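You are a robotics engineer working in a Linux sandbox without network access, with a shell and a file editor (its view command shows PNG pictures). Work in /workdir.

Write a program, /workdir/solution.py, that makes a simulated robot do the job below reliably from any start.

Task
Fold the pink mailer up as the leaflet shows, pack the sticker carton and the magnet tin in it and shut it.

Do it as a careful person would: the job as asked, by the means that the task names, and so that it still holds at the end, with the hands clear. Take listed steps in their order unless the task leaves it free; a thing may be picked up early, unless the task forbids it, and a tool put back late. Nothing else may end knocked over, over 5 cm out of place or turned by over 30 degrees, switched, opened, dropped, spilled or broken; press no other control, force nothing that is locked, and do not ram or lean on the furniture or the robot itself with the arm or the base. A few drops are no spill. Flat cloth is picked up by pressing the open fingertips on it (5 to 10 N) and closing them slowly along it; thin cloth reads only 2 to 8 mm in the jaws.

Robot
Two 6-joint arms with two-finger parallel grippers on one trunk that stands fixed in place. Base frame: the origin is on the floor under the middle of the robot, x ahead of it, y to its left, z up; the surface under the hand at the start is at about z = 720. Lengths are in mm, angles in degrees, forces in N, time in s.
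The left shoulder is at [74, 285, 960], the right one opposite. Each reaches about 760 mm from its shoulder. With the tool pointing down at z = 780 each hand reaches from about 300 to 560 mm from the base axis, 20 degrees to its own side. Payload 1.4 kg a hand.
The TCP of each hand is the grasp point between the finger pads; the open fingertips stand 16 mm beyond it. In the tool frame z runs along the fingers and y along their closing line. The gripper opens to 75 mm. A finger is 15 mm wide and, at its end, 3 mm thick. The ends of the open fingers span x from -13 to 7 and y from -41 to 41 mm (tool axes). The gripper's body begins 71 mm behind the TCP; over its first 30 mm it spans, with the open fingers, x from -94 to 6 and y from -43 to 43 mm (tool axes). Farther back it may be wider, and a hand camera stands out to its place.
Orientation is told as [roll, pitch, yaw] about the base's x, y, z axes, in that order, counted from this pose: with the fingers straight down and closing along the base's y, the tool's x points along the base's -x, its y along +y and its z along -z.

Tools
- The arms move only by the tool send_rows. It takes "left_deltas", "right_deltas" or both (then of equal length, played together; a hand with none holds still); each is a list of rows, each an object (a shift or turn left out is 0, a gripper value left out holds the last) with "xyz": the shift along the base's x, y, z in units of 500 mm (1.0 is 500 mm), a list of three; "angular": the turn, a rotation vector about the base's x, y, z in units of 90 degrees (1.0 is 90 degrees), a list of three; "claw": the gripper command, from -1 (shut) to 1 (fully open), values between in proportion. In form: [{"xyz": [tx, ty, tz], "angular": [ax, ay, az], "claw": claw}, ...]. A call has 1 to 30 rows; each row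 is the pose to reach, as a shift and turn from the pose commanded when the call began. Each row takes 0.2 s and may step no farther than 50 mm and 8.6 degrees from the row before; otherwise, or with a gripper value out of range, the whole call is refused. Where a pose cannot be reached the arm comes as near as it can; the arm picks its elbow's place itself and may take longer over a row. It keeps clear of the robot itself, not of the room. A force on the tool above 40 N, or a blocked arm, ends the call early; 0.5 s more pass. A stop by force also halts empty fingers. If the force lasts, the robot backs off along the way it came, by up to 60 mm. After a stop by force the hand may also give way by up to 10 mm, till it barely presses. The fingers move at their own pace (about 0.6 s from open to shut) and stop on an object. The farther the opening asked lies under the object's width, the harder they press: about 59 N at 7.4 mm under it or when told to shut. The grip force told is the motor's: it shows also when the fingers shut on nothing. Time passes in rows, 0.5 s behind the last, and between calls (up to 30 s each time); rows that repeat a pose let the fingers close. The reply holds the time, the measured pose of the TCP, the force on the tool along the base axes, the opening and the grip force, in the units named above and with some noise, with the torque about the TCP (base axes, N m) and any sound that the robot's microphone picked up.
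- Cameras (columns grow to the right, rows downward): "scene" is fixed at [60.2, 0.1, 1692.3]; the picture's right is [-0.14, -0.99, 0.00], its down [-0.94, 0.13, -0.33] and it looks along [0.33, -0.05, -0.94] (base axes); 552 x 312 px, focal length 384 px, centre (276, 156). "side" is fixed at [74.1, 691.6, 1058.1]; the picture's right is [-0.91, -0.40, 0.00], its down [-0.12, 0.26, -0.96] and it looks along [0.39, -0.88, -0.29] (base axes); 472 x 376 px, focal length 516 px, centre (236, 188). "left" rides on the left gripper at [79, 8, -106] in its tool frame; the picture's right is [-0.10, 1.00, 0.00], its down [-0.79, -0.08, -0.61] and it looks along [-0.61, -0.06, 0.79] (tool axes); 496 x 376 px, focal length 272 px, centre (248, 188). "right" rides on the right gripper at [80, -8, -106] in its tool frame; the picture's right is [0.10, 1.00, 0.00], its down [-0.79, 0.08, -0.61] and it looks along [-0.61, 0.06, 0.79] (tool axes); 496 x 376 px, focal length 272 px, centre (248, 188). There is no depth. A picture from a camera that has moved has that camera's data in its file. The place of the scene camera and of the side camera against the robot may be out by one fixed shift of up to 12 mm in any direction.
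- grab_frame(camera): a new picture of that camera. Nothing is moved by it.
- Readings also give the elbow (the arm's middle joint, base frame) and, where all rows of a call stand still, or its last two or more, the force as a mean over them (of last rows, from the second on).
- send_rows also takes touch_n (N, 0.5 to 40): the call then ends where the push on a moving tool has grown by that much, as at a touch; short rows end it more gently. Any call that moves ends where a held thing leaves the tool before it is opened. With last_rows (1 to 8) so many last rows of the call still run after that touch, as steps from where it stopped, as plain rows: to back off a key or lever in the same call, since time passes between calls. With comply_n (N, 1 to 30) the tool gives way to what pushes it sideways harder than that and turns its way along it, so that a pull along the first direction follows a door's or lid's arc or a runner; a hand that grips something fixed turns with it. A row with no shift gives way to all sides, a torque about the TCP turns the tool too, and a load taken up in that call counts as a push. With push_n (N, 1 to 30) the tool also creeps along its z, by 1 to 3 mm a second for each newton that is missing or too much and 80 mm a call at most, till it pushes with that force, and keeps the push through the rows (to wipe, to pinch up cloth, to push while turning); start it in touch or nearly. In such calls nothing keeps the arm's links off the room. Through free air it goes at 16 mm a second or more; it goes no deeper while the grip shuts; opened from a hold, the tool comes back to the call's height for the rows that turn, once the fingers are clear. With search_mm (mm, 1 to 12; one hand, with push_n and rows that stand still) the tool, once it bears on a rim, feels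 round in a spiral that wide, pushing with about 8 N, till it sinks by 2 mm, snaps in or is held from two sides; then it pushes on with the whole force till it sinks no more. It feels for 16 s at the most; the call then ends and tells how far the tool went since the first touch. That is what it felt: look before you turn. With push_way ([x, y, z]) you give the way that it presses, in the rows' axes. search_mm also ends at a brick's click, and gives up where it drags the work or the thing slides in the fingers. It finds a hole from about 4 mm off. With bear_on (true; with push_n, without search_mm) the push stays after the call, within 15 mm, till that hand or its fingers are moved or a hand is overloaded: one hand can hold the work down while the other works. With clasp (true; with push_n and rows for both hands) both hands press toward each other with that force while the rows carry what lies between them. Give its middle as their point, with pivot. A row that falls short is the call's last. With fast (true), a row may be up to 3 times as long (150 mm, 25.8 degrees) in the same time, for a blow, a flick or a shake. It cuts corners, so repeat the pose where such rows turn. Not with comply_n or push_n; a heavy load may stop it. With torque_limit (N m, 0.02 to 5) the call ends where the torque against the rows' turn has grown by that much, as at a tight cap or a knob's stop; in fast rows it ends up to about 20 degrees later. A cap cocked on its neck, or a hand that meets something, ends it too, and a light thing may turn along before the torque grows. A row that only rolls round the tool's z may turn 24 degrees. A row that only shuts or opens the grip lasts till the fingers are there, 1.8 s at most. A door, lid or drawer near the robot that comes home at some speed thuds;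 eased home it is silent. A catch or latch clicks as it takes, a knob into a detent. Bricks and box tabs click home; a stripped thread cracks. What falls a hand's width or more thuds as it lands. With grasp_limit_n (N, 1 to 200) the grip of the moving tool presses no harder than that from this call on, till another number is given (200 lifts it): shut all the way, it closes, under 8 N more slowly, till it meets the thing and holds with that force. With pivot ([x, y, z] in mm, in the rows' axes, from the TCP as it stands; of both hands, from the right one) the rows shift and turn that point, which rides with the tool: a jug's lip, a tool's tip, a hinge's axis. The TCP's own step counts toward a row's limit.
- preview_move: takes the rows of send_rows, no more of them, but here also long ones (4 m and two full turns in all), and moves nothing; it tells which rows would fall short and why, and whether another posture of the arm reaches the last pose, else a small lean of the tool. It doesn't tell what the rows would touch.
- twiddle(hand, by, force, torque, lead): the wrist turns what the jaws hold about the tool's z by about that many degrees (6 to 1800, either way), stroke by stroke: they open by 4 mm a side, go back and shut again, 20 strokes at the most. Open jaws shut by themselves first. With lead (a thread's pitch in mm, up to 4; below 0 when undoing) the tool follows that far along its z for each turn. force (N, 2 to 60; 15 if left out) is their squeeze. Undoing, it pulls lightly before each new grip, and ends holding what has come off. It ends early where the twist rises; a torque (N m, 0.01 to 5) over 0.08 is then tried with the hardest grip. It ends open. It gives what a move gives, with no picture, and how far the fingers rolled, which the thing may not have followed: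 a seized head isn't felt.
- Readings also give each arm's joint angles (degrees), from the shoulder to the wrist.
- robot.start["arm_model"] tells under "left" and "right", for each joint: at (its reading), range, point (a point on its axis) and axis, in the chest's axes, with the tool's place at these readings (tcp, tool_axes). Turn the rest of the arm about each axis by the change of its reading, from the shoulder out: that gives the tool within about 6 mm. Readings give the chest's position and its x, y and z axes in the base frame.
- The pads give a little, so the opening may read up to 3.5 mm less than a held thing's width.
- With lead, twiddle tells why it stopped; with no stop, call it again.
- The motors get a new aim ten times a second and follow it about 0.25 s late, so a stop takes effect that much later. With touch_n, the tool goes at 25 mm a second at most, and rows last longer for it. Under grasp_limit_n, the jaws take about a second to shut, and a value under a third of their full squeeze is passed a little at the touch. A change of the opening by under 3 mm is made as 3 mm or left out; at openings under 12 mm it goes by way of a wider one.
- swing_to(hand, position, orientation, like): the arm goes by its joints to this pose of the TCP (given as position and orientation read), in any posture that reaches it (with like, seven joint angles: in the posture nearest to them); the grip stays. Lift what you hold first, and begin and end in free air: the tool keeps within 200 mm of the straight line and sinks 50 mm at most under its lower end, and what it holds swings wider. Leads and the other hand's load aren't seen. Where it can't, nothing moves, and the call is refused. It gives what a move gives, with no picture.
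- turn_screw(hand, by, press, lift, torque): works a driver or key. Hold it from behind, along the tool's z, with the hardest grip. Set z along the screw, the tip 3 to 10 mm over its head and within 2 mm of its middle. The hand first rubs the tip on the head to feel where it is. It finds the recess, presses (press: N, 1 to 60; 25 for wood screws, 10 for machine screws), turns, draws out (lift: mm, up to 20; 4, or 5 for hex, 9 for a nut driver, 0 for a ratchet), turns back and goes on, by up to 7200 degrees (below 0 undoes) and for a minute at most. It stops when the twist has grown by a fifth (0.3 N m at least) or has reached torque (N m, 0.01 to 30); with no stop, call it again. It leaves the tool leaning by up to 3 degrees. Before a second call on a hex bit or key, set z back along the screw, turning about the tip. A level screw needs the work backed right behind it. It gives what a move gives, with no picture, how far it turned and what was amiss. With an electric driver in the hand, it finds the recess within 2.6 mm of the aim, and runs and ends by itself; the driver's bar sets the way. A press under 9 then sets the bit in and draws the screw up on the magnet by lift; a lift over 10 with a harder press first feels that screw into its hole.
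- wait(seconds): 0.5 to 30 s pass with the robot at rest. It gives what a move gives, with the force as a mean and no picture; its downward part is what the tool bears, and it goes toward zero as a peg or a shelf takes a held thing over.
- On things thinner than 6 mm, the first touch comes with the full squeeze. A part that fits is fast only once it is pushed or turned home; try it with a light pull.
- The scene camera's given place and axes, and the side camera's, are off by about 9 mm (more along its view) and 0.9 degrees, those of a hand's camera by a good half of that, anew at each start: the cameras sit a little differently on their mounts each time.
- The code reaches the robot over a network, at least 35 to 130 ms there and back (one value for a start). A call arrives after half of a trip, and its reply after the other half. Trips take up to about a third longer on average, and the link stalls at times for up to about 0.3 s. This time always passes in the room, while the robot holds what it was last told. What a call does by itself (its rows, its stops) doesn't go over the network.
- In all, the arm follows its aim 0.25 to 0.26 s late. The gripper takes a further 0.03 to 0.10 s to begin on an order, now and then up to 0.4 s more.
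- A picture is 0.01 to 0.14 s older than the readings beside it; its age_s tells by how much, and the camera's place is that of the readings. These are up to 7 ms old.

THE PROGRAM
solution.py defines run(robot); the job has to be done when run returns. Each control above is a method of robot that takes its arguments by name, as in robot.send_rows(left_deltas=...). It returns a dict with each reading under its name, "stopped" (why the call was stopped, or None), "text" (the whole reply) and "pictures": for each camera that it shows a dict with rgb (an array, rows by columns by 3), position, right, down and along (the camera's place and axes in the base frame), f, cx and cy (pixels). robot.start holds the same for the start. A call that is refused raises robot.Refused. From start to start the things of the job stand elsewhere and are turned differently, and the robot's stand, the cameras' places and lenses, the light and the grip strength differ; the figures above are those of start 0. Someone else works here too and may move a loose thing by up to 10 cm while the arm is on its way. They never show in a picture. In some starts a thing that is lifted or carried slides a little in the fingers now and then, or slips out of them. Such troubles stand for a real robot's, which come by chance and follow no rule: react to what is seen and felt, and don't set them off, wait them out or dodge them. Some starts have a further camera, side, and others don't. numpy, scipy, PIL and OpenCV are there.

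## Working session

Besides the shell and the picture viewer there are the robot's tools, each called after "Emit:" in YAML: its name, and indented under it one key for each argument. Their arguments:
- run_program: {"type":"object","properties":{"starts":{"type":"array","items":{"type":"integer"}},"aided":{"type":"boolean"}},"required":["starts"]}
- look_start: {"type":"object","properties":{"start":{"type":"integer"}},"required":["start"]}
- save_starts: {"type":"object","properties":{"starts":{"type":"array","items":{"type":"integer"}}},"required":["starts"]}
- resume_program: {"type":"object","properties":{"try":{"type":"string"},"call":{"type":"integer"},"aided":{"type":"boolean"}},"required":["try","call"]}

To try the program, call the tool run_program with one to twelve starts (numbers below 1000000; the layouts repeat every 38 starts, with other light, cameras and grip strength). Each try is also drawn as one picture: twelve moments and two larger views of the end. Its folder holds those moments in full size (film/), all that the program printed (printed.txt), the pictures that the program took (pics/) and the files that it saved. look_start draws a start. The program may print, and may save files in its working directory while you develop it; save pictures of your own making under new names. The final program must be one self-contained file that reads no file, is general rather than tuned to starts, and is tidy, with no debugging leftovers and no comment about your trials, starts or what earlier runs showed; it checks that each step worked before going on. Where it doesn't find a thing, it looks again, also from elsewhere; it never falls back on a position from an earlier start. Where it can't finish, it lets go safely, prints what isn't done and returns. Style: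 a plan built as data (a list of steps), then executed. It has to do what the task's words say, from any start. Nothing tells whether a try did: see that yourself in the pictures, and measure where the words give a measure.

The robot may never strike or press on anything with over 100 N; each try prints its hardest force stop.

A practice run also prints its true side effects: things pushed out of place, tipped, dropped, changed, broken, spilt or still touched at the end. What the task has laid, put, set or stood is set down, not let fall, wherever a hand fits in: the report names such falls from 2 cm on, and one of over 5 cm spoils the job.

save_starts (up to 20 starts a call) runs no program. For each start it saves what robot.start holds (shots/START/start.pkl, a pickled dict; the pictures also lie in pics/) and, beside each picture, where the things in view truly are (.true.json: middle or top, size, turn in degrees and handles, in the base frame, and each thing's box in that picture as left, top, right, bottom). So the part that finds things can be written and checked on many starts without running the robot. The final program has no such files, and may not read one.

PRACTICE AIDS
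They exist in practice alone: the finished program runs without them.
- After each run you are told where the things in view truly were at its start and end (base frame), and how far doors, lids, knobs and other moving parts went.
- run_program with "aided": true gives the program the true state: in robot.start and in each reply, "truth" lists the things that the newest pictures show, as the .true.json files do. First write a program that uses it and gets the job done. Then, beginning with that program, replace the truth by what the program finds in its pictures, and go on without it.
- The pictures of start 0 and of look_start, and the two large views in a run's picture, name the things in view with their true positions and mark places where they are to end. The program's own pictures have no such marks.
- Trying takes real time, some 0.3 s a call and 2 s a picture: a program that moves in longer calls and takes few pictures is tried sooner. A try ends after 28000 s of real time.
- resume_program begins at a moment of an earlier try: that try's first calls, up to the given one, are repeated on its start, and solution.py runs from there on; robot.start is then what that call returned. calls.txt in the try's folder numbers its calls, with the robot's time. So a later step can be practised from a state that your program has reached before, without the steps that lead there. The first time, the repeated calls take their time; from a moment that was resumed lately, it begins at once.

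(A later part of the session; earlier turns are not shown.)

```bash
cd /workdir; cat src/70_packing.py src/30_arms.py; cat dev/harness.py; cat dev/lg.sh
```

```text
# ---------------------------------------------------------------- the carton and the tin

THING_SIDE = {"carton": "left", "tin": "right"}
SEATS = {"carton": (frame(turn(UP, 90), (-21, 4, CARD)), 20), "tin": (frame(turn(UP, 180), (38, 2, CARD)), 8)}
GENTLE_GRIP, GOOD_MATCH, ASIDE_Y = 8, 0.33, 385.0


def find_thing(job, name):
    """Looks for a thing all over the table, and from elsewhere if it is hidden."""
    for spot in (None, (260, 500, 960), (400, 330, 1020), (380, 130, 1020)):
        for hand in (THING_SIDE[name], other(THING_SIDE[name])):
            if spot is not None:
                job.go(hand, tool_at(np.multiply(spot, (1, job.arms[hand].side, 1)), (0.2, 0, -1), -OUT), FULL_WIDTH)
            for camera in ("scene", hand):
                place, match = spot_thing(job.rig.look(camera), name, np.array([450.0, 0.0]), 600)
                if match > GOOD_MATCH:
                    job.things[name] = place
                    return place
            job.go(hand, PARKED[hand])
    raise Trouble(f"the {name} is not to be seen")


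def best_grasp(job, name, place, pitches):
    """The hand, the turn of a thing's frame and the tool's pose in that frame with which the thing is best taken."""
    def merit(option):
        hand, place, grasp = option
        arm, pose = job.arms[hand], place @ grasp
        margin = min(arm.margin(shifted(pose, rise * UP)) for rise in (0, 85))
        if margin < 0:
            return margin - 500
        balls = arm.balls(pose, THING_WIDTH[name] + 14)
        return min(margin, 25) + 4 * min(gap(balls, obstacles), beam_gap(balls), 8) + 10 * (hand == THING_SIDE[name]) + 3 * place[0, 0]

    job.things.pop(name, None)
    obstacles = job.obstacles()
    job.things[name] = place
    places = [place @ frame(turn(UP, yaw)) for yaw in range(0, 360, 180 if name == "carton" else 20)]
    grasps = [tool_at(4.5 * UP, ray(-UP, pitch, 1, OUT), -OUT) for pitch in pitches]
    return max(itertools.product(HANDS, places, grasps), key=merit)


def level_at(job, place):
    return TABLE_Z + CARD * (panel_at(apply(inverse(job.mailer.place), place[:3, 3])[:2]) == 1)


def look_down(job, hand, target):
    """Takes a picture of a point from as steeply above it as the arm allows."""
    arm, obstacles = job.arms[hand], job.obstacles()
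    job.go(other(hand), PARKED[other(hand)])
    out = unit((target - (60, 300 * arm.side, 0)) * (1, 1, 0))
    for slope, roll in itertools.product(range(5, 46, 5), (90, -90, 60, -60, 0)):
        sight, camera_side = ray(-UP, slope, 1, out), turn(UP, roll) @ -out
        pose = tool_at(target, ray(sight, 17, 1, camera_side), camera_side)
        pose = shifted(pose, target - 260 * sight - apply(pose, arm.mount[:3, 3]))
        if arm.margin(pose) > 5 and job.room(hand, pose, FULL_WIDTH, obstacles) > 20:
            job.go(hand, pose, FULL_WIDTH)
            break
    return job.rig.look(hand)


def pick_up(job, name, pitches):
    """Finds a thing, looks at it closely and takes it gently. Tells the hand and its pose in the thing's frame."""
    hand, place, grasp = best_grasp(job, name, find_thing(job, name), pitches)
    for _ in range(3):
        job.go(other(hand), PARKED[other(hand)])
        job.go(hand, shifted(place @ grasp, 80 * UP), FULL_WIDTH)
        seen, match = spot_thing(job.rig.look(hand), name, place[:3, 3], 120, level_at(job, place))
        if match < GOOD_MATCH:
            seen, match = spot_thing(look_down(job, hand, place[:3, 3]), name, place[:3, 3], 120, level_at(job, place))
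        if match < GOOD_MATCH:
            raise Trouble(f"the {name} is no longer there")
        shift = np.linalg.norm(seen[:2, 3] - place[:2, 3])
        hand, place, grasp = best_grasp(job, name, seen, pitches)
        if shift < 12:
            break
    arm, pose = job.arms[hand], place @ grasp
    job.go(hand, shifted(pose, 80 * UP), FULL_WIDTH if place[2, 3] == TABLE_Z else THING_WIDTH[name] + 12)
    job.rig.move({hand: [shifted(pose, 24 * UP)]}, step=20)
    job.rig.settle({hand: shifted(pose, 24 * UP)}, 1.5)
    if job.rig.move({hand: [shifted(arm.aim, -26 * UP)]}, step=7) or arm.tip[2] > place[2, 3] + THING_HEIGHT - 4:
        raise Trouble(f"the fingers do not get round the {name}")
    job.rig.settle({hand: pose}, 1.5, 2)
    job.rig.move({hand: [(arm.aim, 0)]}, hold=4, grasp_limit_n=GENTLE_GRIP)
    del job.things[name]
    job.carried = (hand, pose)
    return hand, grasp


def carry(job, name, goal, height, pitches, detour=lambda start: []):
    """Takes a thing from wherever it lies, carries it at a height and sets it down at a place. Tells the hand."""
    def move(*poses, **options):
        if abs(arm.width - THING_WIDTH[name]) > 7 or job.rig.move({hand: list(poses)}, carrying=True, **options):
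            raise Trouble(f"the {name} is not firmly in the fingers")

    hand, grasp = pick_up(job, name, pitches)
    arm, above = job.arms[hand], shifted(goal @ grasp, height * UP)
    move(shifted(arm.aim, height * UP), step=15)
    move(*[shifted(above, point - goal[:3, 3]) for point in detour(arm.tip)], above, step=25, swing=6)
    job.rig.settle({hand: above}, 1.5)
    move(shifted(arm.aim, (10 - height) * UP), shifted(arm.aim, (-3 - height) * UP), step=8)
    move((arm.aim, THING_WIDTH[name] + 10), hold=2, grasp_limit_n=FULL_GRIP)
    job.carried = None
    job.rig.move({hand: [shifted(arm.aim, 90 * UP)]}, step=20)
    return hand


def put_aside(job, name):
    """Sets a thing down where neither the blank nor the hands will come, unless it is there already."""
    find_thing(job, name)
    if not is_aside(job, name):
        goal = on_table(job.station(0)[0, 3] + 25, ASIDE_Y * job.arms[THING_SIDE[name]].side, 0)
        hand = carry(job, name, goal, 14, (10, 22, -5))
        job.go(hand, PARKED[hand])
        find_thing(job, name)


def is_aside(job, name):
    return name in job.things and abs(job.things[name][1, 3]) > ASIDE_Y - 25


def pack(job, name):
    """Sets a thing on its seat in the mailer, with the hand at a pitch that clears the lid's wings, and looks at it there."""
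    def before_the_wings(start):
        along = np.clip(apply(inverse(job.mailer.place), start)[0], -190, 190)
        return apply(job.mailer.place, [(along, -35, CARD), (seat[0, 3], -35, CARD)])

    job.track()
    bring(job, job.station(FACING), (40, 20))
    seat, pitch = SEATS[name]
    hand = carry(job, name, job.mailer.place @ seat, 82, (pitch,), before_the_wings)
    job.track()
    goal = (job.mailer.place @ seat)[:3, 3]
    seen, match = spot_thing(look_down(job, hand, goal), name, goal, 40, goal[2])
    if match > GOOD_MATCH and np.linalg.norm(seen[:3, 3] - goal) < 10:
        job.packed.add(name)
    job.go(hand, PARKED[hand])

# ---------------------------------------------------------------- the arms

JOINT_RANGE = np.array([[-148, 173], [-88, 118], [20, 175], [-88, 88], [2, 178], [-118, 118]], float)
JOINT_STIFFNESS = np.array([80, 80, 80, 10, 10, 10]) * 1000.0
JOINT_FRICTION = np.array([4, 5, 4, 1, 0.7, 0.5])
UPPER_ARM, FOREARM, FOREARM_RISE, WRIST = 264.0, 245.0, 60.0, 74.0
WRIST_TO_TCP = np.array([44.0, 0.0, 166.3])
TIP = np.array([0.5, 0.0, 16.0])
FULL_WIDTH = 75.0


class Trouble(Exception):
    """A step that could not be done."""


def spin(axis, degrees):
    """A turn about one of the three coordinate axes."""
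    c, s = np.cos(np.radians(degrees)), np.sin(np.radians(degrees))
    i, j = (axis + 1) % 3, (axis + 2) % 3
    rotation = np.eye(3)
    rotation[i, i], rotation[i, j], rotation[j, i], rotation[j, j] = c, -s, s, c
    return rotation


def arm_links(side, q):
    """The frames of turret, upper arm, forearm, wrist, hand and tool; side is 1 on the left and -1 on the right."""
    steps = (((60, 300 * side, 960), 2, -side * q[0]), ((20, 0, 0), 1, q[1]), ((0, 0, UPPER_ARM), 1, q[2]),
             ((-FOREARM_RISE, 0, FOREARM), 1, q[3]), ((0, 0, WRIST), 0, side * (90 - q[4])))
    links = [np.eye(4)]
    for shift, axis, angle in steps:
        links.append(links[-1] @ frame(spin(axis, angle), shift))
    roll = spin(2, -side * q[5])
    return links[1:] + [links[-1] @ frame(roll, roll @ WRIST_TO_TCP)]


def arm_joints(side, tool):
    """The joint angles that put the tool there, or None beyond the arm's length."""
    x, z = tool[:3, 0], tool[:3, 2]
    wrist = apply(tool, -WRIST_TO_TCP) - (60, 300 * side, 960)
    heading = np.arctan2(wrist[1], wrist[0])
    out, across = np.array([np.cos(heading), np.sin(heading), 0]), np.array([-np.sin(heading), np.cos(heading), 0])
    pitch = np.arctan2(z @ out, z[2]) % (2 * np.pi)
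    inward = np.cos(pitch) * out - np.sin(pitch) * UP
    roll = np.arctan2(np.cross(z, inward) @ x, inward @ x)
    r, h = wrist @ out - WRIST * np.sin(pitch) - 20, wrist[2] - WRIST * np.cos(pitch)
    a, b, d = UPPER_ARM, np.hypot(FOREARM, FOREARM_RISE), np.hypot(r, h)
    if not 60 < d < a + b:
        return None
    shoulder = np.arctan2(r, h) - np.arccos((a * a + d * d - b * b) / (2 * a * d))
    elbow = np.pi - np.arccos((a * a + b * b - d * d) / (2 * a * b)) + np.arctan2(FOREARM_RISE, FOREARM)
    return np.degrees([-side * heading, shoulder, elbow, pitch - shoulder - elbow,
                       np.pi / 2 + side * np.arcsin(np.clip(z @ across, -1, 1)), -side * roll])


HAND_BALLS = np.array([(-70, 18, -92, 27), (-70, -18, -92, 27), (-18, 18, -92, 27), (-18, -18, -92, 27), (-44, 0, -122, 44),
                       (-44, 0, -166, 50), (86, 0, -116, 28), (35, 0, -105, 16)], float)
FINGER_BALLS = np.array([(0, 2, 8, 8), (-8, 3, -10, 15), (-20, 8, -34, 20), (-12, 12, -58, 19), (-42, 12, -52, 19),
                        (-72, 12, -62, 19)], float)


def arm_balls(side, q, width):
    """The arm as balls: middle and radius."""
    links = arm_links(side, q)
    hand = np.vstack([HAND_BALLS] + [(FINGER_BALLS + (0, width / 2, 0, 0)) * (1, s, 1, 1) for s in (-1, 1)])
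    joints = [links[1][:3, 3], links[2][:3, 3], apply(links[2], (-60, 0, 50)), links[3][:3, 3], links[4][:3, 3]]
    limbs = [(*(a + (b - a) * k / n), radius) for a, b, radius, n in zip(joints, joints[1:], (50, 50, 40, 48), (7, 2, 6, 2))
             for k in range(n)]
    return np.vstack([np.column_stack([apply(links[-1], hand[:, :3]), hand[:, 3]]), limbs])


def tool_at(tip, pointing, camera_side):
    """The tool's frame with the middle of the fingertips at a point."""
    z = unit(pointing)
    x = unit(camera_side - z * np.dot(camera_side, z))
    rotation = np.column_stack([x, np.cross(z, x), z])
    return frame(rotation, tip - rotation @ TIP)


def shifted(f, shift):
    return frame(f[:3, :3], f[:3, 3] + shift)


def between(a, b, share):
    rotation = cv2.Rodrigues(cv2.Rodrigues(b[:3, :3] @ a[:3, :3].T)[0] * share)[0] @ a[:3, :3]
    return frame(rotation, a[:3, 3] + share * (b[:3, 3] - a[:3, 3]))


def apart(a, b):
    """The distance and the angle between two frames."""
    cosine = (np.trace(b[:3, :3] @ a[:3, :3].T) - 1) / 2
    return np.linalg.norm(b[:3, 3] - a[:3, 3]), np.degrees(np.arccos(np.clip(cosine, -1, 1)))


def read_pose(reply, hand):
    rotation = Rotation.from_euler("xyz", reply[hand + "_orientation"], degrees=True).as_matrix()
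    return frame(rotation @ TOOL_DOWN, reply[hand + "_position"])


class Arm:
    """One arm: what it reads, what it was told, and how the truth differs from both."""

    def __init__(self, name, start):
        self.name, self.side = name, 1 if name == "left" else -1
        self.offsets, self.shift = np.zeros(6), np.zeros(3)
        self.read(start)
        self.command, self.opening = self.reading, FULL_WIDTH
        self.mount = inverse(self.reading) @ Picture(start["pictures"][name]).camera

    def read(self, reply):
        self.reading = read_pose(reply, self.name)
        self.width, self.grip = reply[self.name + "_width"], reply[self.name + "_grip_force"]

    def at_joints(self, q):
        return shifted(arm_links(self.side, q + self.offsets)[-1], self.shift)

    def as_true(self, tool):
        q = arm_joints(self.side, tool)
        return tool if q is None else self.at_joints(q)

    def joints_for(self, pose):
        q = arm_joints(self.side, shifted(pose, -self.shift))
        return None if q is None else q - self.offsets

    @property
    def pose(self):
        return self.as_true(self.reading)

    @property
    def aim(self):
        return self.as_true(self.command)

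    @property
    def tip(self):
        return apply(self.pose, TIP)

    def balls(self, pose=None, width=None):
        q = self.joints_for(self.pose if pose is None else pose)
        return arm_balls(self.side, q + self.offsets, self.width if width is None else width) + (*self.shift, 0)

    def levers(self, q):
        tip = apply(self.at_joints(q), TIP)
        return np.array([apply(self.at_joints(q + 0.01 * step), TIP) - tip for step in np.eye(6)]) / np.radians(0.01)

    def pressing(self, pose, force):
        """The aim at which the soft arm, held at a pose, presses with a force at its fingertips."""
        q = self.joints_for(pose)
        if q is None:
            raise Trouble(f"the {self.name} hand cannot reach")
        return self.at_joints(q + np.degrees(self.levers(q) @ force / JOINT_STIFFNESS))

    def push(self):
        """The force with which the fingertips press, told by how far the joints lag."""
        q = self.joints_for(self.pose)
        torques = np.radians(self.joints_for(self.aim) - q) * JOINT_STIFFNESS
        return np.linalg.lstsq(self.levers(q) / JOINT_FRICTION[:, None], torques / JOINT_FRICTION, rcond=None)[0]

    def margin(self, pose):
        """How many degrees the joints stay inside their ranges at a true pose."""
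        q = self.joints_for(pose)
        return -90.0 if q is None else min((q - JOINT_RANGE[:, 0]).min(), (JOINT_RANGE[:, 1] - q).min())


class Rig:
    """Moves the hands along true poses and takes pictures with true camera places."""

    def __init__(self, robot):
        self.robot, self.reply = robot, robot.start
        self.arms = {name: Arm(name, robot.start) for name in HANDS}
        self.scene_fix, self.levels, self.clicks = np.eye(4), {}, 0

    def take(self, reply):
        self.reply = reply
        self.clicks += sum(line.count("click") for line in reply["text"].splitlines() if line.startswith("heard"))
        for arm in self.arms.values():
            arm.read(reply)
        return reply

    def move(self, paths, step=40.0, swing=8.0, hold=0, carrying=False, restore=True, **options):
        """Plays {hand: [pose or (pose, opening), ...]} together. Tells why it stopped early, or None."""
        legs = max(len(path) for path in paths.values())
        now = {name: (self.arms[name].aim, self.arms[name].opening) for name in paths}
        rows = {name: [] for name in paths}
        for leg in range(legs):
            goals = {name: path[min(leg, len(path) - 1)] for name, path in paths.items()}
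            goals = {name: goal if isinstance(goal, tuple) else (goal, now[name][1]) for name, goal in goals.items()}
            gaps = np.array([apart(now[name][0], goals[name][0]) for name in paths])
            count = max(1, int(np.ceil((gaps / (step, swing)).max() - 1e-3)))
            for name in paths:
                (a, open_a), (b, open_b) = now[name], goals[name]
                rows[name] += [(between(a, b, share), open_a + share * (open_b - open_a))
                               for share in np.arange(1, count + 1) / count]
            now = goals
        for name in paths:
            rows[name] += rows[name][-1:] * hold
            if min(self.arms[name].margin(pose) for pose, _ in rows[name]) < -3:
                raise Trouble(f"the {name} hand cannot reach")
        for first in range(0, len(rows[name]), 30):
            stopped = self.send({name: rows[name][first:first + 30] for name in paths}, options, restore)
            if stopped and "left the tool" in stopped and not carrying:
                done = first + int(re.search(r"row (\d+)", stopped + " row 1")[1]) - 1
                return self.move({name: rows[name][done:] for name in paths}, step, swing, **options)
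            if stopped:
                return stopped
        return None

    def travel(self, hand, poses, opening):
        """Takes a hand through some poses by its joints, and lets it come to rest."""
        arm = self.arms[hand]
        path, joints = [], [arm.joints_for(pose) for pose in [arm.aim] + poses]
        for a, b in zip(joints, joints[1:]):
            fine = [arm.at_joints(a + share * (b - a)) for share in np.linspace(0, 1, 9)]
            count = int(8 * max((np.array(apart(p, q)) / (45, 8)).max() for p, q in zip(fine, fine[1:]))) + 1
            path += [(arm.at_joints(a + (k + 1) / count * (b - a)), opening) for k in range(count)]
        return self.move({hand: path}, step=48, swing=8.4, hold=1)

    def send(self, rows, options, restore):
        deltas, ends = {}, {}
        for name, poses in rows.items():
            arm = self.arms[name]
            deltas[name + "_deltas"] = []
            for pose, opening in poses:
                goal = arm_links(arm.side, arm.joints_for(pose))[-1]
                swing = Rotation.from_matrix(goal[:3, :3] @ arm.command[:3, :3].T).as_rotvec(degrees=True)
                deltas[name + "_deltas"].append({"xyz": ((goal[:3, 3] - arm.command[:3, 3]) / 500).tolist(),
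                                                 "angular": (swing / 90).tolist(),
                                                 "claw": float(np.clip(2 * opening / FULL_WIDTH - 1, -1, 1))})
            ends[name] = (goal, opening)
        reply = self.take(self.robot.send_rows(**deltas, **options))
        resting = {name: [(arm.aim, arm.opening)] for name, arm in self.arms.items() if name not in rows}
        short = "out of reach" in reply["text"]
        for name, arm in self.arms.items():
            arm.command, arm.opening = ends.get(name, (arm.command, arm.opening))
            if reply["stopped"] or short:
                self.aim_anew(arm, reply)
        if resting and restore and (short or "left the tool" in (reply["stopped"] or "")):
            self.move(resting, step=12, restore=False)
        return reply["stopped"]

    def aim_anew(self, arm, reply):
        """After a call that ended early, tells an arm to stay where it reads, so that its command is known again."""
        arm.command = read_pose(reply, arm.name)
        arm.opening = min(arm.opening, arm.width) if reply[arm.name + "_grip_force"] > 4 else arm.width
        with contextlib.suppress(self.robot.Refused):
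            self.take(self.robot.swing_to(hand=arm.name, position=reply[arm.name + "_position"],
                                          orientation=reply[arm.name + "_orientation"],
                                          like=reply[arm.name + "_joint angles"]))

    def settle(self, goals, within=0.8, tries=3):
        """Trims the commands of hands in free air till they truly stand at their goals."""
        for _ in range(tries):
            errors = {name: goal[:3, 3] - self.arms[name].pose[:3, 3] for name, goal in goals.items()}
            errors = {name: error for name, error in errors.items() if np.linalg.norm(error) > within}
            if not errors:
                break
            self.move({name: [frame(goals[name][:3, :3], self.arms[name].aim[:3, 3] + error)]
                       for name, error in errors.items()})

    def look(self, name):
        picture = Picture(self.robot.grab_frame(camera=name)["pictures"][name], self.levels.get(name))
        if name in self.arms:
            picture.camera = self.arms[name].pose @ self.arms[name].mount
            hide_gripper(picture, self.arms[name].pose, self.arms[name].width, 6)
        else:
            picture.camera, picture.slack = self.scene_fix @ picture.camera, (0.05, 1.0)
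        for arm in self.arms.values():
            if arm.name != name:
                hide_balls(picture, arm.balls())
        return picture

# ================================================================ DEV HARNESS
import pickle, os, time, traceback, glob, sys, types
np.set_printoptions(suppress=True, linewidth=200, precision=1)
CHEAT=False; UNTIL=None; SAVE=True
_LOG=None
def log(*a):
    global _LOG
    if _LOG is None: _LOG=open('log.txt','w')
    print(*a,file=_LOG,flush=True)
TRUE={'front wall':'front','back wall':'back','lid':'lid','tuck flap':'tuck'}
for _s in ('left','right'): TRUE.update({f'{_s} {k}':f'{_s} {v}' for k,v in {'front ear':'front ear','back ear':'back ear','outer wall':'outer','wall top':'top','inner wall':'inner','lid wing':'wing'}.items()})
def short(n): return ''.join(w[0] for w in n.split()) if ' ' in n else n
class Spy:
    def __init__(s, robot, n=0):
        s._r=robot; s.start=robot.start; s.n=n; s.Refused=robot.Refused; s.T={}; s.last=robot.start; s.job=None; s.heard=[]; s.eat(robot.start)
    def eat(s,r):
        for t in r.get('truth') or []: s.T[t['name'].replace('pink mailer','').strip()]=t
    def angles(s): return {TRUE[n]:t['now'] for n,t in s.T.items() if n in TRUE and 'now' in t}
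    def __getattr__(s,name):
        f=getattr(s._r,name)
        def call(**k):
            try: r=f(**k)
            except s.Refused as e: log('   REFUSED',name,e); raise
            s.n+=1; s.eat(r)
            if 'time_s' in r: s.last=r
            if r.get('stopped'): log('   [%d] stopped: %s'%(s.n,r['stopped']))
            if 'time_s' in r:
                extra=[l for l in r['text'].split('\n') if l and not l.startswith(('time_s','left_','right_','chest','left joints','right joints','stopped','stops so far'))]
                if extra: log('   [%d]'%s.n,extra)
            return r
        return call
def _reg():
    m=types.ModuleType('<run_path>'); m.__dict__.update(globals()); sys.modules['<run_path>']=m
def _key(r): return (round(r['time_s'],2),tuple(r['left_position']),tuple(r['right_position']))
def checkpoint(job,number,tag=''):
    _reg(); spy=job.rig.robot
    if not SAVE: return
    spy.wait(seconds=0.5); job.rig.robot=None; job.rig.reply={k:v for k,v in spy.last.items() if k not in ('pictures','truth')}
    pickle.dump((_key(spy.last),spy.n,number,spy.T,job),open(f'ck_{spy.n:04d}.pkl','wb')); job.rig.robot=spy
    log(f'== checkpoint {spy.n} step {number} {tag} t={spy.last["time_s"]}')
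def restore(robot):
    _reg()
    for p in sorted(glob.glob('/workdir/runs/*/ck_*.pkl'),reverse=True):
        if int(p.split('/')[3][:3])<65: break
        k,n,number,T,job=pickle.load(open(p,'rb'))
        if k==_key(robot.start):
            spy=Spy(robot,n); spy.T=T; job.rig.robot=spy; spy.job=job; return job,number
    raise SystemExit('no checkpoint')
_SEEN={}
def changes(spy):
    now={short(k):v for k,v in spy.angles().items()}; out=[]; m=spy.T.get('')
    if m: now.update(x=m['centre'][0],y=m['centre'][1],yaw=m['yaw'],tilt=m['tilt'])
    for n,c in (('sticker carton','C'),('magnet tin','T')):
        if n in spy.T: now.update({c+a:v for a,v in zip('xyz',spy.T[n]['centre'])})
        if abs(v-_SEEN.get(k,0))>=1.5: out.append('%s=%.0f'%(k,v)); _SEEN[k]=v
    return ' '.join(out)
_send=Rig.send
def _send2(self,rows,options,*a):
    r=_send(self,rows,options,*a); job=self.robot.job
    names=[f.name for f in traceback.extract_stack() if f.name not in ('move','_send2','stroke','run','carry_out','_carry_out','<module>','travel','__enter__','__exit__')][-2:]
    I=inverse(job.mailer.place) if job.mailer else np.eye(4); f=lambda v:'('+','.join('%.0f'%x for x in v)+')'; g=lambda v:'(%.0f,%.0f,%.1f)'%tuple(v)
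    A=self.arms; ch=changes(self.robot)
    if names[-1] not in ('go','settle') or ch:
        log('  %d'%self.robot.n,names[-1],*['%s%s w%s F%s'%(h[0],g(apply(I,A[h].tip)),'%.1f g%.0f'%(A[h].width,A[h].grip) if A[h].grip>2 and A[h].width>1 else '%.0f'%A[h].width,f(I[:3,:3]@A[h].push())) for h in rows],'|',ch)
    return r
Rig.send=_send2
def state(job):
    m=job.mailer; spy=job.rig.robot; t=spy.angles(); T=spy.T.get('')
    if m is None: return ''
    s='(%.0f,%.0f,%.0f)'%(*m.place[:2,3],yaw_of(m.place))
    if T: s+=' err(%.0f,%.0f,%.0f)'%(*(m.place[:2,3]-T['centre'][:2]),wrap(yaw_of(m.place)-T['yaw']))
    return s+' '+' '.join(f'{short(n)}={a:.0f}'+(f'[{t[n]:.0f}]' if n in t and abs(t[n]-a)>4 else '') for n,a in m.angles.items() if abs(a)>3 or abs(t.get(n,0))>3)
_track=Job.track; _look=Rig.look; _PICS=[]
def _look2(self,name):
    p=_look(self,name); _PICS.append((name,p)); del _PICS[:-3]; return p
Rig.look=_look2
def _track2(self,*ranges,hands=HANDS,**k):
    prior=self.mailer; t0=time.process_time(); fit=_track(self,*ranges,hands=hands,**k); spy=self.rig.robot
    log(f'[{spy.n}] LOOK share {fit.share():.2f} n {fit.found.sum()} {time.process_time()-t0:.0f}s',state(self))
    if SAVE:
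        _reg(); pics=[(n,cv2.imencode('.png',p.rgb.astype(np.uint8))[1],p.camera,p.focal,p.centre,p.level,p.slack,np.packbits(p.free>.5)) for n,p in _PICS[-1-len(hands):]]
        pickle.dump(dict(pics=pics,prior=prior,ranges=ranges,locked=set(self.locked),true=spy.angles(),place=spy.T.get(''),got=self.mailer),open(f'look_{spy.n:04d}.pkl','wb'))
    if CHEAT:
        fixed={f"{side} {part}" for side in self.locked for part in SIDE_PARTS}
        bad={n:a for n,a in spy.angles().items() if abs(a-self.mailer.angles[n])>(7 if ' ' not in n else 14) and n not in fixed}
        if bad: log('   CHEAT',bad); NOTE.append('cheat '+' '.join(f'{short(n)}={self.mailer.angles[n]:.0f}[{a:.0f}]' for n,a in bad.items())); self.assume(bad)
    return fit
Job.track=_track2
NOTE=[]
_print=print
def print(*a,**k):
    if 'file' in k: return _print(*a,**k)
    log('PRINT',*a); NOTE.append(' '.join(map(str,a))[:110])
def _carry_out(job,number,step):
    tries=[0]
    def act(job):
        if tries[0]: checkpoint(job,number,'retry')
        tries[0]+=1; log(f'#### {step.name} try {tries[0]}'); step.act(job)
    checkpoint(job,number,step.name); n0=job.rig.robot.n; NOTE.clear()
    try: ok=carry_out(job,step._replace(act=act))
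    except Exception: ok=False; log(traceback.format_exc()); NOTE.append(traceback.format_exc()[-300:])
    line=f'STEP {number} @{n0} {step.name}: {"ok" if ok else "FAILED"} x{tries[0]} {state(job)} {"; ".join(NOTE)}'; log(line)
    if tries[0]>1 or not ok or NOTE: _print(f'{number}@{n0} {step.name}: {"ok" if ok else "FAILED"} x{tries[0]}',"; ".join(NOTE)[:300])
    return ok
def begin(robot):
    if robot.start['time_s']>0.3: return restore(robot)
    spy=Spy(robot); job=spy.job=Job(spy); return job,0
def run(robot):
    job,first=begin(robot); t0=time.time()
    for number,step in list(enumerate(PLAN))[first:UNTIL]:
        if not _carry_out(job,number,step): break
    else: checkpoint(job,number+1,'end')
    if UNTIL is None: let_go(job)
    _print('end',number,state(job),'real %.0fs'%(time.time()-t0))
#!/bin/bash
# lg.sh run_start 'from regex' 'to regex' [width]
awk "/$2/{f=1} f{print} f&&/$3/{if(n++||\"$2\"!~/$3/)exit}" /workdir/runs/$1/log.txt | grep -v "let_go\|^== check" | sed -E 's/ (front|back|lo|lt|li|lfe|lbe|ro|rt|ri|rfe|rbe)=90( |$)/ /g; s/ (front|back|lo|lt|li|lfe|lbe|ro|rt|ri|rfe|rbe)=90( |$)/ /g; s/ (front|back|lo|lt|li|lfe|lbe|ro|rt|ri|rfe|rbe)=90( |$)/ /g; s/^ +//; s/; the commanded pose.*//; s/\(the readings are.*//; s/ share//; s/-0([,)])/0\1/g; s/ \| *$//' | cut -c1-${4:-130}
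```

```bash
cd /workdir; cat src/10_geometry.py src/20_vision.py
```

```text
import contextlib
import itertools
import re
from collections import namedtuple
from functools import partial

import cv2
import numpy as np
from scipy.optimize import least_squares
from scipy.spatial.distance import cdist
from scipy.spatial.transform import Rotation

# ---------------------------------------------------------------- frames

TABLE_Z = 720.0
UP = np.array([0.0, 0.0, 1.0])
TOOL_DOWN = np.diag([-1.0, 1.0, -1.0])
HANDS = ("left", "right")


def unit(v):
    v = np.asarray(v, float)
    return v / np.linalg.norm(v)


def capped(v, most):
    return v * min(1.0, most / (np.linalg.norm(v) + 1e-9))


def turn(axis, degrees):
    return cv2.Rodrigues(unit(axis) * np.radians(degrees))[0]


def frame(rotation=None, position=(0, 0, 0)):
    result = np.eye(4)
    if rotation is not None:
        result[:3, :3] = rotation
    result[:3, 3] = position
    return result


def inverse(f):
    return frame(f[:3, :3].T, -f[:3, :3].T @ f[:3, 3])


def apply(f, points):
    return np.asarray(points, float) @ f[:3, :3].T + f[:3, 3]


def twist(x):
    """The frame given by a rotation vector in degrees and a shift."""
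    return frame(cv2.Rodrigues(np.radians(np.asarray(x[:3], float)))[0], x[3:6])


def turn_about(point, axis, degrees):
    rotation = turn(axis, degrees)
    return frame(rotation, point - rotation @ np.asarray(point, float))


def on_table(x, y, yaw):
    return frame(turn(UP, yaw), (x, y, TABLE_Z))


def yaw_of(f):
    return np.degrees(np.arctan2(f[1, 0], f[0, 0]))


def wrap(degrees):
    return (degrees + 180.0) % 360.0 - 180.0


# ---------------------------------------------------------------- the mailer
# The mailer's frame lies on the table under the middle of its floor, with x
# along its long side and y toward the lid. Outlines are those of the flat blank.

CARD = 2.6
FLOOR_X, FLOOR_Y, WALL = 93.1, 56.5, 59.2
EAR_X, EAR_END = 89.9, 142.2
TOP_X, INNER_X, INNER_END = 152.3, 159.2, 217.0
LID_Y, TUCK_Y, TUCK_END = 115.7, 225.3, 278.0
WING_X, WING_END = 82.0, 131.7
SLOT_X, SLOT_Y = (84.3, 88.7), (18.0, 42.0)


def mirrored(points, sx=1, sy=1):
    return [(sx * x, sy * y) for x, y in points]


def both_halves(points):
    return points + mirrored(points, sx=-1)[::-1]


def mailer_panels():
    """name: (parent, a point of the hinge, the way from the hinge into the panel, outline)."""
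    notch = [(10 * np.sin(a), -LID_Y + 10 * np.cos(a)) for a in np.radians([90, 68, 45, 22, 1])]
    corner = [(58.5 + 19 * np.cos(a), TUCK_END - 19 + 19 * np.sin(a)) for a in np.radians([0, 22, 45, 68, 90])]
    panels = {
        "floor": (None, None, None, both_halves([(FLOOR_X, -FLOOR_Y), (FLOOR_X, FLOOR_Y)])),
        "front": ("floor", (0, -FLOOR_Y), (0, -1), both_halves([(EAR_X, -FLOOR_Y), (EAR_X, -LID_Y)] + notch)),
        "back": ("floor", (0, FLOOR_Y), (0, 1), both_halves([(EAR_X, FLOOR_Y), (EAR_X, LID_Y)])),
        "lid": ("back", (0, LID_Y), (0, 1), both_halves([(WING_X, LID_Y), (WING_X, TUCK_Y)])),
        "tuck": ("lid", (0, TUCK_Y), (0, 1), both_halves([(77.5, TUCK_Y)] + corner)),
    }
    ear = [(EAR_X, 59.8), (138.5, 60.6), (EAR_END, 64.5), (EAR_END, 97.8), (117.3, 111.8), (EAR_X, 113.8)]
    wing = [(WING_X, 117.8), (94, 120.7), (104, 127.2), (113.8, 136.6), (123.7, 151), (WING_END, 164),
            (WING_END, 200.8), (WING_X, 218.3)]
    for s, side in ((-1, "left"), (1, "right")):
        def strip(x0, y0, x1, y1):
            return mirrored([(x0, -y0), (x1, -y1), (x1, y1), (x0, y0)], s)
        panels[side + " outer"] = ("floor", (s * FLOOR_X, 0), (s, 0), strip(FLOOR_X, 58, TOP_X, 58))
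        panels[side + " top"] = (side + " outer", (s * TOP_X, 0), (s, 0), strip(TOP_X, 54.8, INNER_X, 54.6))
        panels[side + " inner"] = (side + " top", (s * INNER_X, 0), (s, 0), strip(INNER_X, 54.6, INNER_END, 51.8))
        panels[side + " front ear"] = ("front", (s * EAR_X, 0), (s, 0), mirrored(ear, s, -1))
        panels[side + " back ear"] = ("back", (s * EAR_X, 0), (s, 0), mirrored(ear, s))
        panels[side + " wing"] = ("lid", (s * WING_X, 0), (s, 0), mirrored(wing, s))
    return panels


PANELS = mailer_panels()
SLOTS = [mirrored([(SLOT_X[0], SLOT_Y[0]), (SLOT_X[1], SLOT_Y[0]), (SLOT_X[1], SLOT_Y[1]), (SLOT_X[0], SLOT_Y[1])],
                  sx, sy) for sx in (-1, 1) for sy in (-1, 1)]


NAMES = list(PANELS)
SIDE_PARTS = ("outer", "top", "inner", "front ear", "back ear")


class Mailer:
    """Where the mailer lies and how far each crease is folded, named by the panel beyond it."""

    def __init__(self, place, angles=None):
        self.place = place
        self.angles = dict.fromkeys(NAMES[1:], 0.0) | (angles or {})

    def but(self, angles=None, place=None):
        return Mailer(self.place if place is None else place, self.angles | (angles or {}))

    def frames(self):
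        """For each panel, the frame that takes it from the flat blank to where it is."""
        frames = {"floor": self.place}
        for name, angle in self.angles.items():
            parent, hinge, way, _ = PANELS[name]
            frames[name] = frames[parent] @ turn_about((*hinge, CARD / 2), (way[1], -way[0], 0), angle)
        return frames

    def outlines(self):
        return [apply(f, [(x, y, CARD / 2) for x, y in PANELS[name][3]]) for name, f in self.frames().items()]

# ---------------------------------------------------------------- pictures

MAP_SCALE, MAP_ORIGIN = 4.0, np.array([-240.0, -140.0])


def panel_map():
    """A picture of the flat blank that holds each panel's number, from 1."""
    numbers = np.zeros((int(440 * MAP_SCALE), int(480 * MAP_SCALE)), np.uint8)
    outlines = [(n, panel[3]) for n, panel in enumerate(PANELS.values(), 1)] + [(0, slot) for slot in SLOTS]
    for number, outline in outlines:
        cv2.fillPoly(numbers, [np.round((outline - MAP_ORIGIN) * MAP_SCALE).astype(np.int32)], number)
    return numbers


PANEL_MAP = panel_map()


def panel_at(xy):
    cells = np.round((xy - MAP_ORIGIN) * MAP_SCALE)
    cells = np.clip(np.nan_to_num(cells), 0, np.array(PANEL_MAP.shape[::-1]) - 1).astype(int)
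    return PANEL_MAP[cells[..., 1], cells[..., 0]]


def rim_points(spacing=4.0):
    """Points on the panels' outlines: panel index, place, outward normal, and whether the card is cut there."""
    rows = []
    for index, outline in [(n, panel[3]) for n, panel in enumerate(PANELS.values())] + [(0, slot) for slot in SLOTS]:
        corners = np.array(outline, float)
        for a, b in zip(corners, np.roll(corners, -1, 0)):
            count = int(round(np.linalg.norm(b - a) / spacing))
            for point in a + (b - a) * (np.arange(count)[:, None] + 0.5) / max(count, 1):
                for normal in (unit([a[1] - b[1], b[0] - a[0]]) * sign for sign in (1, -1)):
                    if panel_at(point - 0.8 * normal) == index + 1 != panel_at(point + 0.8 * normal):
                        rows.append((index, *point, 0, *normal, 0, panel_at(point + 0.8 * normal) == 0))
    rows = np.array(rows)
    return rows[:, 0].astype(int), rows[:, 1:4], rows[:, 4:7], rows[:, 7] > 0


RIM_PANEL, RIM_POINT, RIM_NORMAL, RIM_CUT = rim_points()


class Picture:
    """A picture with its camera, whose frame has x to the right, y down and z along the view."""

    def __init__(self, shot, level=None):
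        self.rgb = np.asarray(shot["rgb"], np.float32)
        axes = np.column_stack([shot["right"], shot["down"], shot["along"]])
        self.camera = frame(Rotation.from_matrix(axes).as_matrix(), shot["position"])
        self.focal, self.centre = shot["f"], np.array([shot["cx"], shot["cy"]]) - 0.5
        self.pink = self.rgb @ np.float32([1, -2, 1])
        self.soft = cv2.GaussianBlur(self.rgb, (0, 0), 1)
        self.pinkness = self.soft @ np.float32([1, -2, 1]) / (self.soft.sum(2) + 60)
        self.level = np.percentile(self.pinkness, 98.5) - 0.055 if level is None else level
        self.free = np.ones(self.pink.shape, np.float32)
        self.slack = (0.15, 0.7)

    @property
    def eye(self):
        return self.camera[:3, 3]

    def project(self, points, camera=None):
        local = apply(inverse(self.camera if camera is None else camera), points)
        return self.centre + self.focal * local[..., :2] / np.maximum(local[..., 2:], 1.0)

    def ray(self, pixel, camera=None):
        offset = (np.asarray(pixel, float) - self.centre) / self.focal
        rotation = (self.camera if camera is None else camera)[:3, :3]
        return np.concatenate([offset, np.ones_like(offset[..., :1])], -1) @ rotation.T

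    def on_level(self, pixel, z):
        return to_level(self.eye, self.ray(pixel), z)

    def evidence(self):
        """1 where the mailer shows, -1 where the table or the room's floor does, 0 elsewhere."""
        pink = self.pinkness > self.level
        tinted = self.soft @ np.float32([1, 0, -1]) > 0.07 * self.soft.sum(2)
        return self.free * (pink.astype(np.float32) - (tinted & ~pink))

    def covered(self, outlines):
        mask = np.zeros(self.pink.shape, np.uint8)
        for outline in outlines:
            cv2.fillPoly(mask, [np.clip(self.project(outline) * 8, -3e4, 3e4).astype(np.int32)], 1, shift=3)
        return mask


def to_level(eye, rays, z):
    return eye + rays * (z - eye[2]) / np.minimum(rays[..., 2:], -1e-3)


def sample(image, pixels):
    pixels = np.clip(pixels, -50, 5000).astype(np.float32)
    if pixels.ndim == 2:
        return sample(image, pixels[:, None])[:, 0]
    return cv2.remap(image, pixels[..., 0], pixels[..., 1], cv2.INTER_LINEAR, borderValue=0)


def from_above(picture, image, middle, cells, cell, z=TABLE_Z):
    """An image redrawn as a map of a level, with x along its rows and so many cells to each side of a middle."""
    x, y = np.meshgrid(*[middle[k] + np.arange(-cells, cells + 1) * cell for k in (0, 1)])
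    return sample(image, picture.project(np.stack([x, y, np.full_like(x, z)], -1)))


def search_mailer(picture, mailer, reach, turns, cell=4.0):
    """The mailer at the place within a reach, and the turn, that fits a picture best."""
    half, spare = int(330 / cell), int(reach / cell)
    middle = mailer.place[:3, 3]
    evidence = from_above(picture, picture.evidence(), middle, half + spare, cell, TABLE_Z + CARD / 2)
    best = (-np.inf, None)
    for yaw in yaw_of(mailer.place) + np.asarray(turns):
        shape = np.zeros((2 * half + 1,) * 2, np.float32)
        for outline in mailer.but(place=on_table(*middle[:2], yaw)).outlines():
            shadow = to_level(picture.eye, outline - picture.eye, TABLE_Z + CARD / 2) - middle
            cv2.fillPoly(shape, [np.clip(8 * (shadow[:, :2] / cell + half), -3e4, 3e4).astype(np.int32)], 1, shift=3)
        pattern = 1.5 * shape - 0.5 * cv2.dilate(shape, np.ones((9, 9)))
        _, score, _, corner = cv2.minMaxLoc(cv2.matchTemplate(evidence, pattern, cv2.TM_CCORR))
        if score > best[0]:
            best = (score, on_table(*(middle[:2] + (np.array(corner) - spare) * cell), yaw))
    return mailer.but(place=best[1])


def scan_creases(pictures, mailer, ranges):
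    """The mailer with the angles, of some ranges or as they are, at which it best covers what is pink."""
    evidences = [picture.evidence() for picture in pictures]
    choices = [{}] + [{name: value for names, value in zip(ranges, values) for name in names.split(", ")}
                      for values in itertools.product(*ranges.values())]

    def score(angles):
        outlines = mailer.but(angles).outlines()
        change = sum(abs(angle - mailer.angles[name]) for name, angle in angles.items())
        return sum(cv2.sumElems(evidence * picture.covered(outlines))[0] for picture, evidence in zip(pictures, evidences)) - change

    return mailer.but(max(choices, key=score))


def find_steps(picture, pixels, normals, radius):
    """Along each normal, how far off the pink ends and how sharply (0 where it can't be seen)."""
    if not len(pixels):
        return np.zeros(0), np.zeros(0)
    steps = np.arange(-radius - 2.5, radius + 3, 0.5)
    lines = pixels[:, None] + steps[None, :, None] * normals[:, None]
    profile = sample(picture.pink, lines)
    along = normals[:, None, ::-1] * [1, -1]
    profile = (profile + sample(picture.pink, lines + along) + sample(picture.pink, lines - along)) / 3
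    kernel = np.float32([[0.5, 1, 1, 0.7, 0, -0.7, -1, -1, -0.5]]) / 3.2
    drop = cv2.filter2D(profile, -1, kernel)
    drop[cv2.erode(sample(picture.free, lines), np.ones((1, 9))) < 0.99] = 0
    weighted = drop * (1 - 0.3 * (steps / (radius + 2.5)) ** 2)
    peak = np.argmax(weighted[:, 4:-4], 1) + 4
    a, b, c = (drop[np.arange(len(peak)), peak + k] for k in (-1, 0, 1))
    offset = steps[peak] + 0.25 * np.clip((a - c) / np.minimum(a - 2 * b + c, -1e-3), -2, 2)
    return offset, np.where((b >= a) & (b >= c) & (a > 0) & (c > 0), b, 0)


def nearest_card(frames, eye, rays):
    """How many ray lengths from an eye each ray first meets the mailer."""
    nearest = np.full(len(rays), np.inf)
    for number, f in enumerate(frames, 1):
        origin, ways = apply(inverse(f), eye), rays @ f[:3, :3]
        lengths = (CARD * (origin[2] > 0) - origin[2]) / np.where(np.abs(ways[:, 2]) < 1e-9, 1e-9, ways[:, 2])
        hit = (lengths > 0) & (panel_at(origin[:2] + lengths[:, None] * ways[:, :2]) == number)
        nearest = np.where(hit, np.minimum(nearest, lengths), nearest)
    return nearest


def placed(frames, panels, points):
    return np.einsum("nij,nj->ni", frames[panels, :3, :3], points) + frames[panels, :3, 3]


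def visible_rim(picture, camera, frames):
    """The rim points at which a picture should show the end of the pink: panel, point, pixel, outward normal."""
    eye = camera[:3, 3]
    upper = np.array([apply(inverse(f), eye)[2] > 0 for f in frames])[RIM_PANEL]
    points = RIM_POINT + np.outer(upper, CARD * UP)
    spots = placed(frames, RIM_PANEL, points)
    pixels = picture.project(spots, camera)

    def moved(step):
        return picture.project(placed(frames, RIM_PANEL, points + step), camera) - pixels

    normals = moved(np.cross(UP, RIM_NORMAL))[:, ::-1] * [1, -1]
    normals /= np.linalg.norm(normals, axis=1, keepdims=True) + 1e-9
    breadth = (moved(-20 * RIM_NORMAL) * normals).sum(1)
    normals *= -np.sign(breadth)[:, None]
    cut_shows = RIM_CUT & ((moved(np.outer(1 - 2 * upper, CARD * UP)) * normals).sum(1) > 1.3)
    clear = np.isinf(nearest_card(frames, eye, picture.ray(pixels + 2.5 * normals, camera)))
    seen = nearest_card(frames, eye, spots - eye) > 1 - 4 / np.linalg.norm(spots - eye, axis=1)
    keep = seen & (clear | cut_shows) & (np.abs(breadth) > 3) & (sample(picture.free, pixels) > 0.99)
    keep &= (spots - eye) @ camera[:3, 2] > 30
    return RIM_PANEL[keep], points[keep], pixels[keep], normals[keep]


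class Fit:
    """The mailer fitted to the pink's edges in some pictures, from a guess and how far that may be off."""

    def __init__(self, pictures, guess, slack=(8.0, 3.0), loose=None, radii=(8, 6, 4, 3, 2)):
        self.pictures, self.guess, self.loose = pictures, guess, loose or {}
        self.spread = np.concatenate([(slack[0], slack[0], slack[1]), list(self.loose.values())]
                                     + [np.repeat(picture.slack, 3) for picture in pictures])
        x = np.zeros(len(self.spread))
        is_angle = (np.arange(len(x)) >= 3) & (np.arange(len(x)) < 3 + len(self.loose))
        for radius in radii:
            self.match(x, radius)
            result = least_squares(self.misfit, x, loss="cauchy", f_scale=max(0.7, radius / 4), max_nfev=5)
            x = np.where(is_angle, np.clip(result.x, -2.5, 2.5), result.x)
        self.mailer, self.cameras = self.state(x)
        self.doubt = dict(zip(["x", "y", "yaw", *self.loose],
                              2 * self.spread * np.sqrt(np.diag(np.linalg.pinv(result.jac.T @ result.jac)))))
        fitting = np.concatenate([mark[0] for mark in self.marks])[np.abs(result.fun[:-len(x)]) < 1.2]
        self.found = np.bincount(fitting, minlength=len(NAMES))

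    def state(self, x):
        values = x * self.spread
        angles = {name: self.guess.angles[name] + value for name, value in zip(self.loose, values[3:])}
        twists = values[3 + len(self.loose):].reshape(-1, 6)
        return (self.guess.but(angles, self.guess.place @ twist([0, 0, values[2], *values[:2], 0])),
                [picture.camera @ twist(t) for picture, t in zip(self.pictures, twists)])

    def match(self, x, radius):
        mailer, cameras = self.state(x)
        frames = np.array(list(mailer.frames().values()))
        self.marks, self.expected = [], np.zeros(len(NAMES), int)
        for picture, camera in zip(self.pictures, cameras):
            panels, points, pixels, normals = visible_rim(picture, camera, frames)
            self.expected += np.bincount(panels, minlength=len(NAMES))
            offset, strength = find_steps(picture, pixels, normals, radius)
            good = strength > max(6.0, 0.25 * np.percentile(np.append(strength, 0), 95))
            self.marks.append((panels[good], points[good], (pixels + offset[:, None] * normals)[good], normals[good]))

    def misfit(self, x):
        mailer, cameras = self.state(x)
        frames = np.array(list(mailer.frames().values()))
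        errors = [((picture.project(placed(frames, panels, points), camera) - pixels) * normals).sum(1)
                  for picture, camera, (panels, points, pixels, normals) in zip(self.pictures, cameras, self.marks)]
        return np.concatenate(errors + [0.5 * x])

    def share(self, names=NAMES):
        """How much of the edges that should show of some panels was found."""
        indices = [NAMES.index(name) for name in names]
        return self.found[indices].sum() / (self.expected[indices].sum() + 3)


# A finger's sections, from its tip back: tool z, least and most tool x, thickness.
FINGER = np.array([(16, -5, 6.5, 2.5), (-4, -22, 6.5, 5), (-24, -38, 6.5, 12), (-40, -56, 6.5, 20), (-60, -92, 6.5, 28)])
GRIPPER_BODY = np.array([(x, y, z) for x in (-94, 7) for y in (-65, 65) for z in (-60, -72)], float)


def finger_section(section, side, width):
    z, x0, x1, thick = section
    return [(x, side * (width / 2 + y), z) for x in (x0, x1) for y in (0, thick)]


def hide_gripper(picture, tool, width, margin):
    """Marks the part of a picture that a gripper covers as not free."""
    parts = [GRIPPER_BODY] + [np.array(finger_section(a, side, width) + finger_section(b, side, width))
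                              for a, b in zip(FINGER, FINGER[1:]) for side in (-1, 1)]
    covered = np.zeros(picture.free.shape, np.uint8)
    for part in parts:
        corners = np.clip(picture.project(apply(tool, part)), -2000, 2000)
        cv2.fillConvexPoly(covered, cv2.convexHull(corners.astype(np.int32)), 1)
    picture.free[cv2.dilate(covered, np.ones((2 * margin + 1,) * 2)) > 0] = 0


def hide_balls(picture, balls):
    ring = np.column_stack([np.cos(np.arange(12) * np.pi / 6), np.sin(np.arange(12) * np.pi / 6)])
    outlines = []
    for ball in balls:
        if (ball[:3] - picture.eye) @ picture.camera[:3, 2] > 1.5 * ball[3]:
            across = np.linalg.svd((ball[:3] - picture.eye)[None])[2][1:]
            outlines.append(ball[:3] + (ball[3] + 3) * ring @ across)
    picture.free[picture.covered(outlines) > 0] = 0


FINGERTIP_MARK = np.array([5.3, 39.7, 16.0])


def find_fingertips(picture, tool):
    """The pixels of the two open fingers' foremost points, or None."""
    grey = cv2.GaussianBlur(picture.rgb.max(2), (0, 0), 0.7)
    found = []
    for side in (-1, 1):
        u, v = np.round(picture.project(apply(tool, FINGERTIP_MARK * [1, side, 1]))).astype(int)
        patch = cv2.resize(grey[v - 35:v + 60, u - 45:u + 45], None, fx=4, fy=4, interpolation=cv2.INTER_LINEAR)
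        dark, light = np.percentile(patch[-60:], 15), np.percentile(patch[:120], 30)
        _, labels, stats, _ = cv2.connectedComponentsWithStats((patch < (dark + light) / 2).astype(np.uint8))
        if light < 1.6 * dark or len(stats) < 2:
            return None
        rows, columns = np.nonzero(labels == 1 + np.argmax(stats[1:, cv2.CC_STAT_AREA]))
        top = rows < rows.min() + 8
        if rows.min() < 8 or np.ptp(columns[top]) > 45:
            return None
        found.append(np.array([u - 45 + columns[top].mean() / 4 - 0.375, v - 35 + rows.min() / 4 - 0.5]))
    return np.array(found)
```

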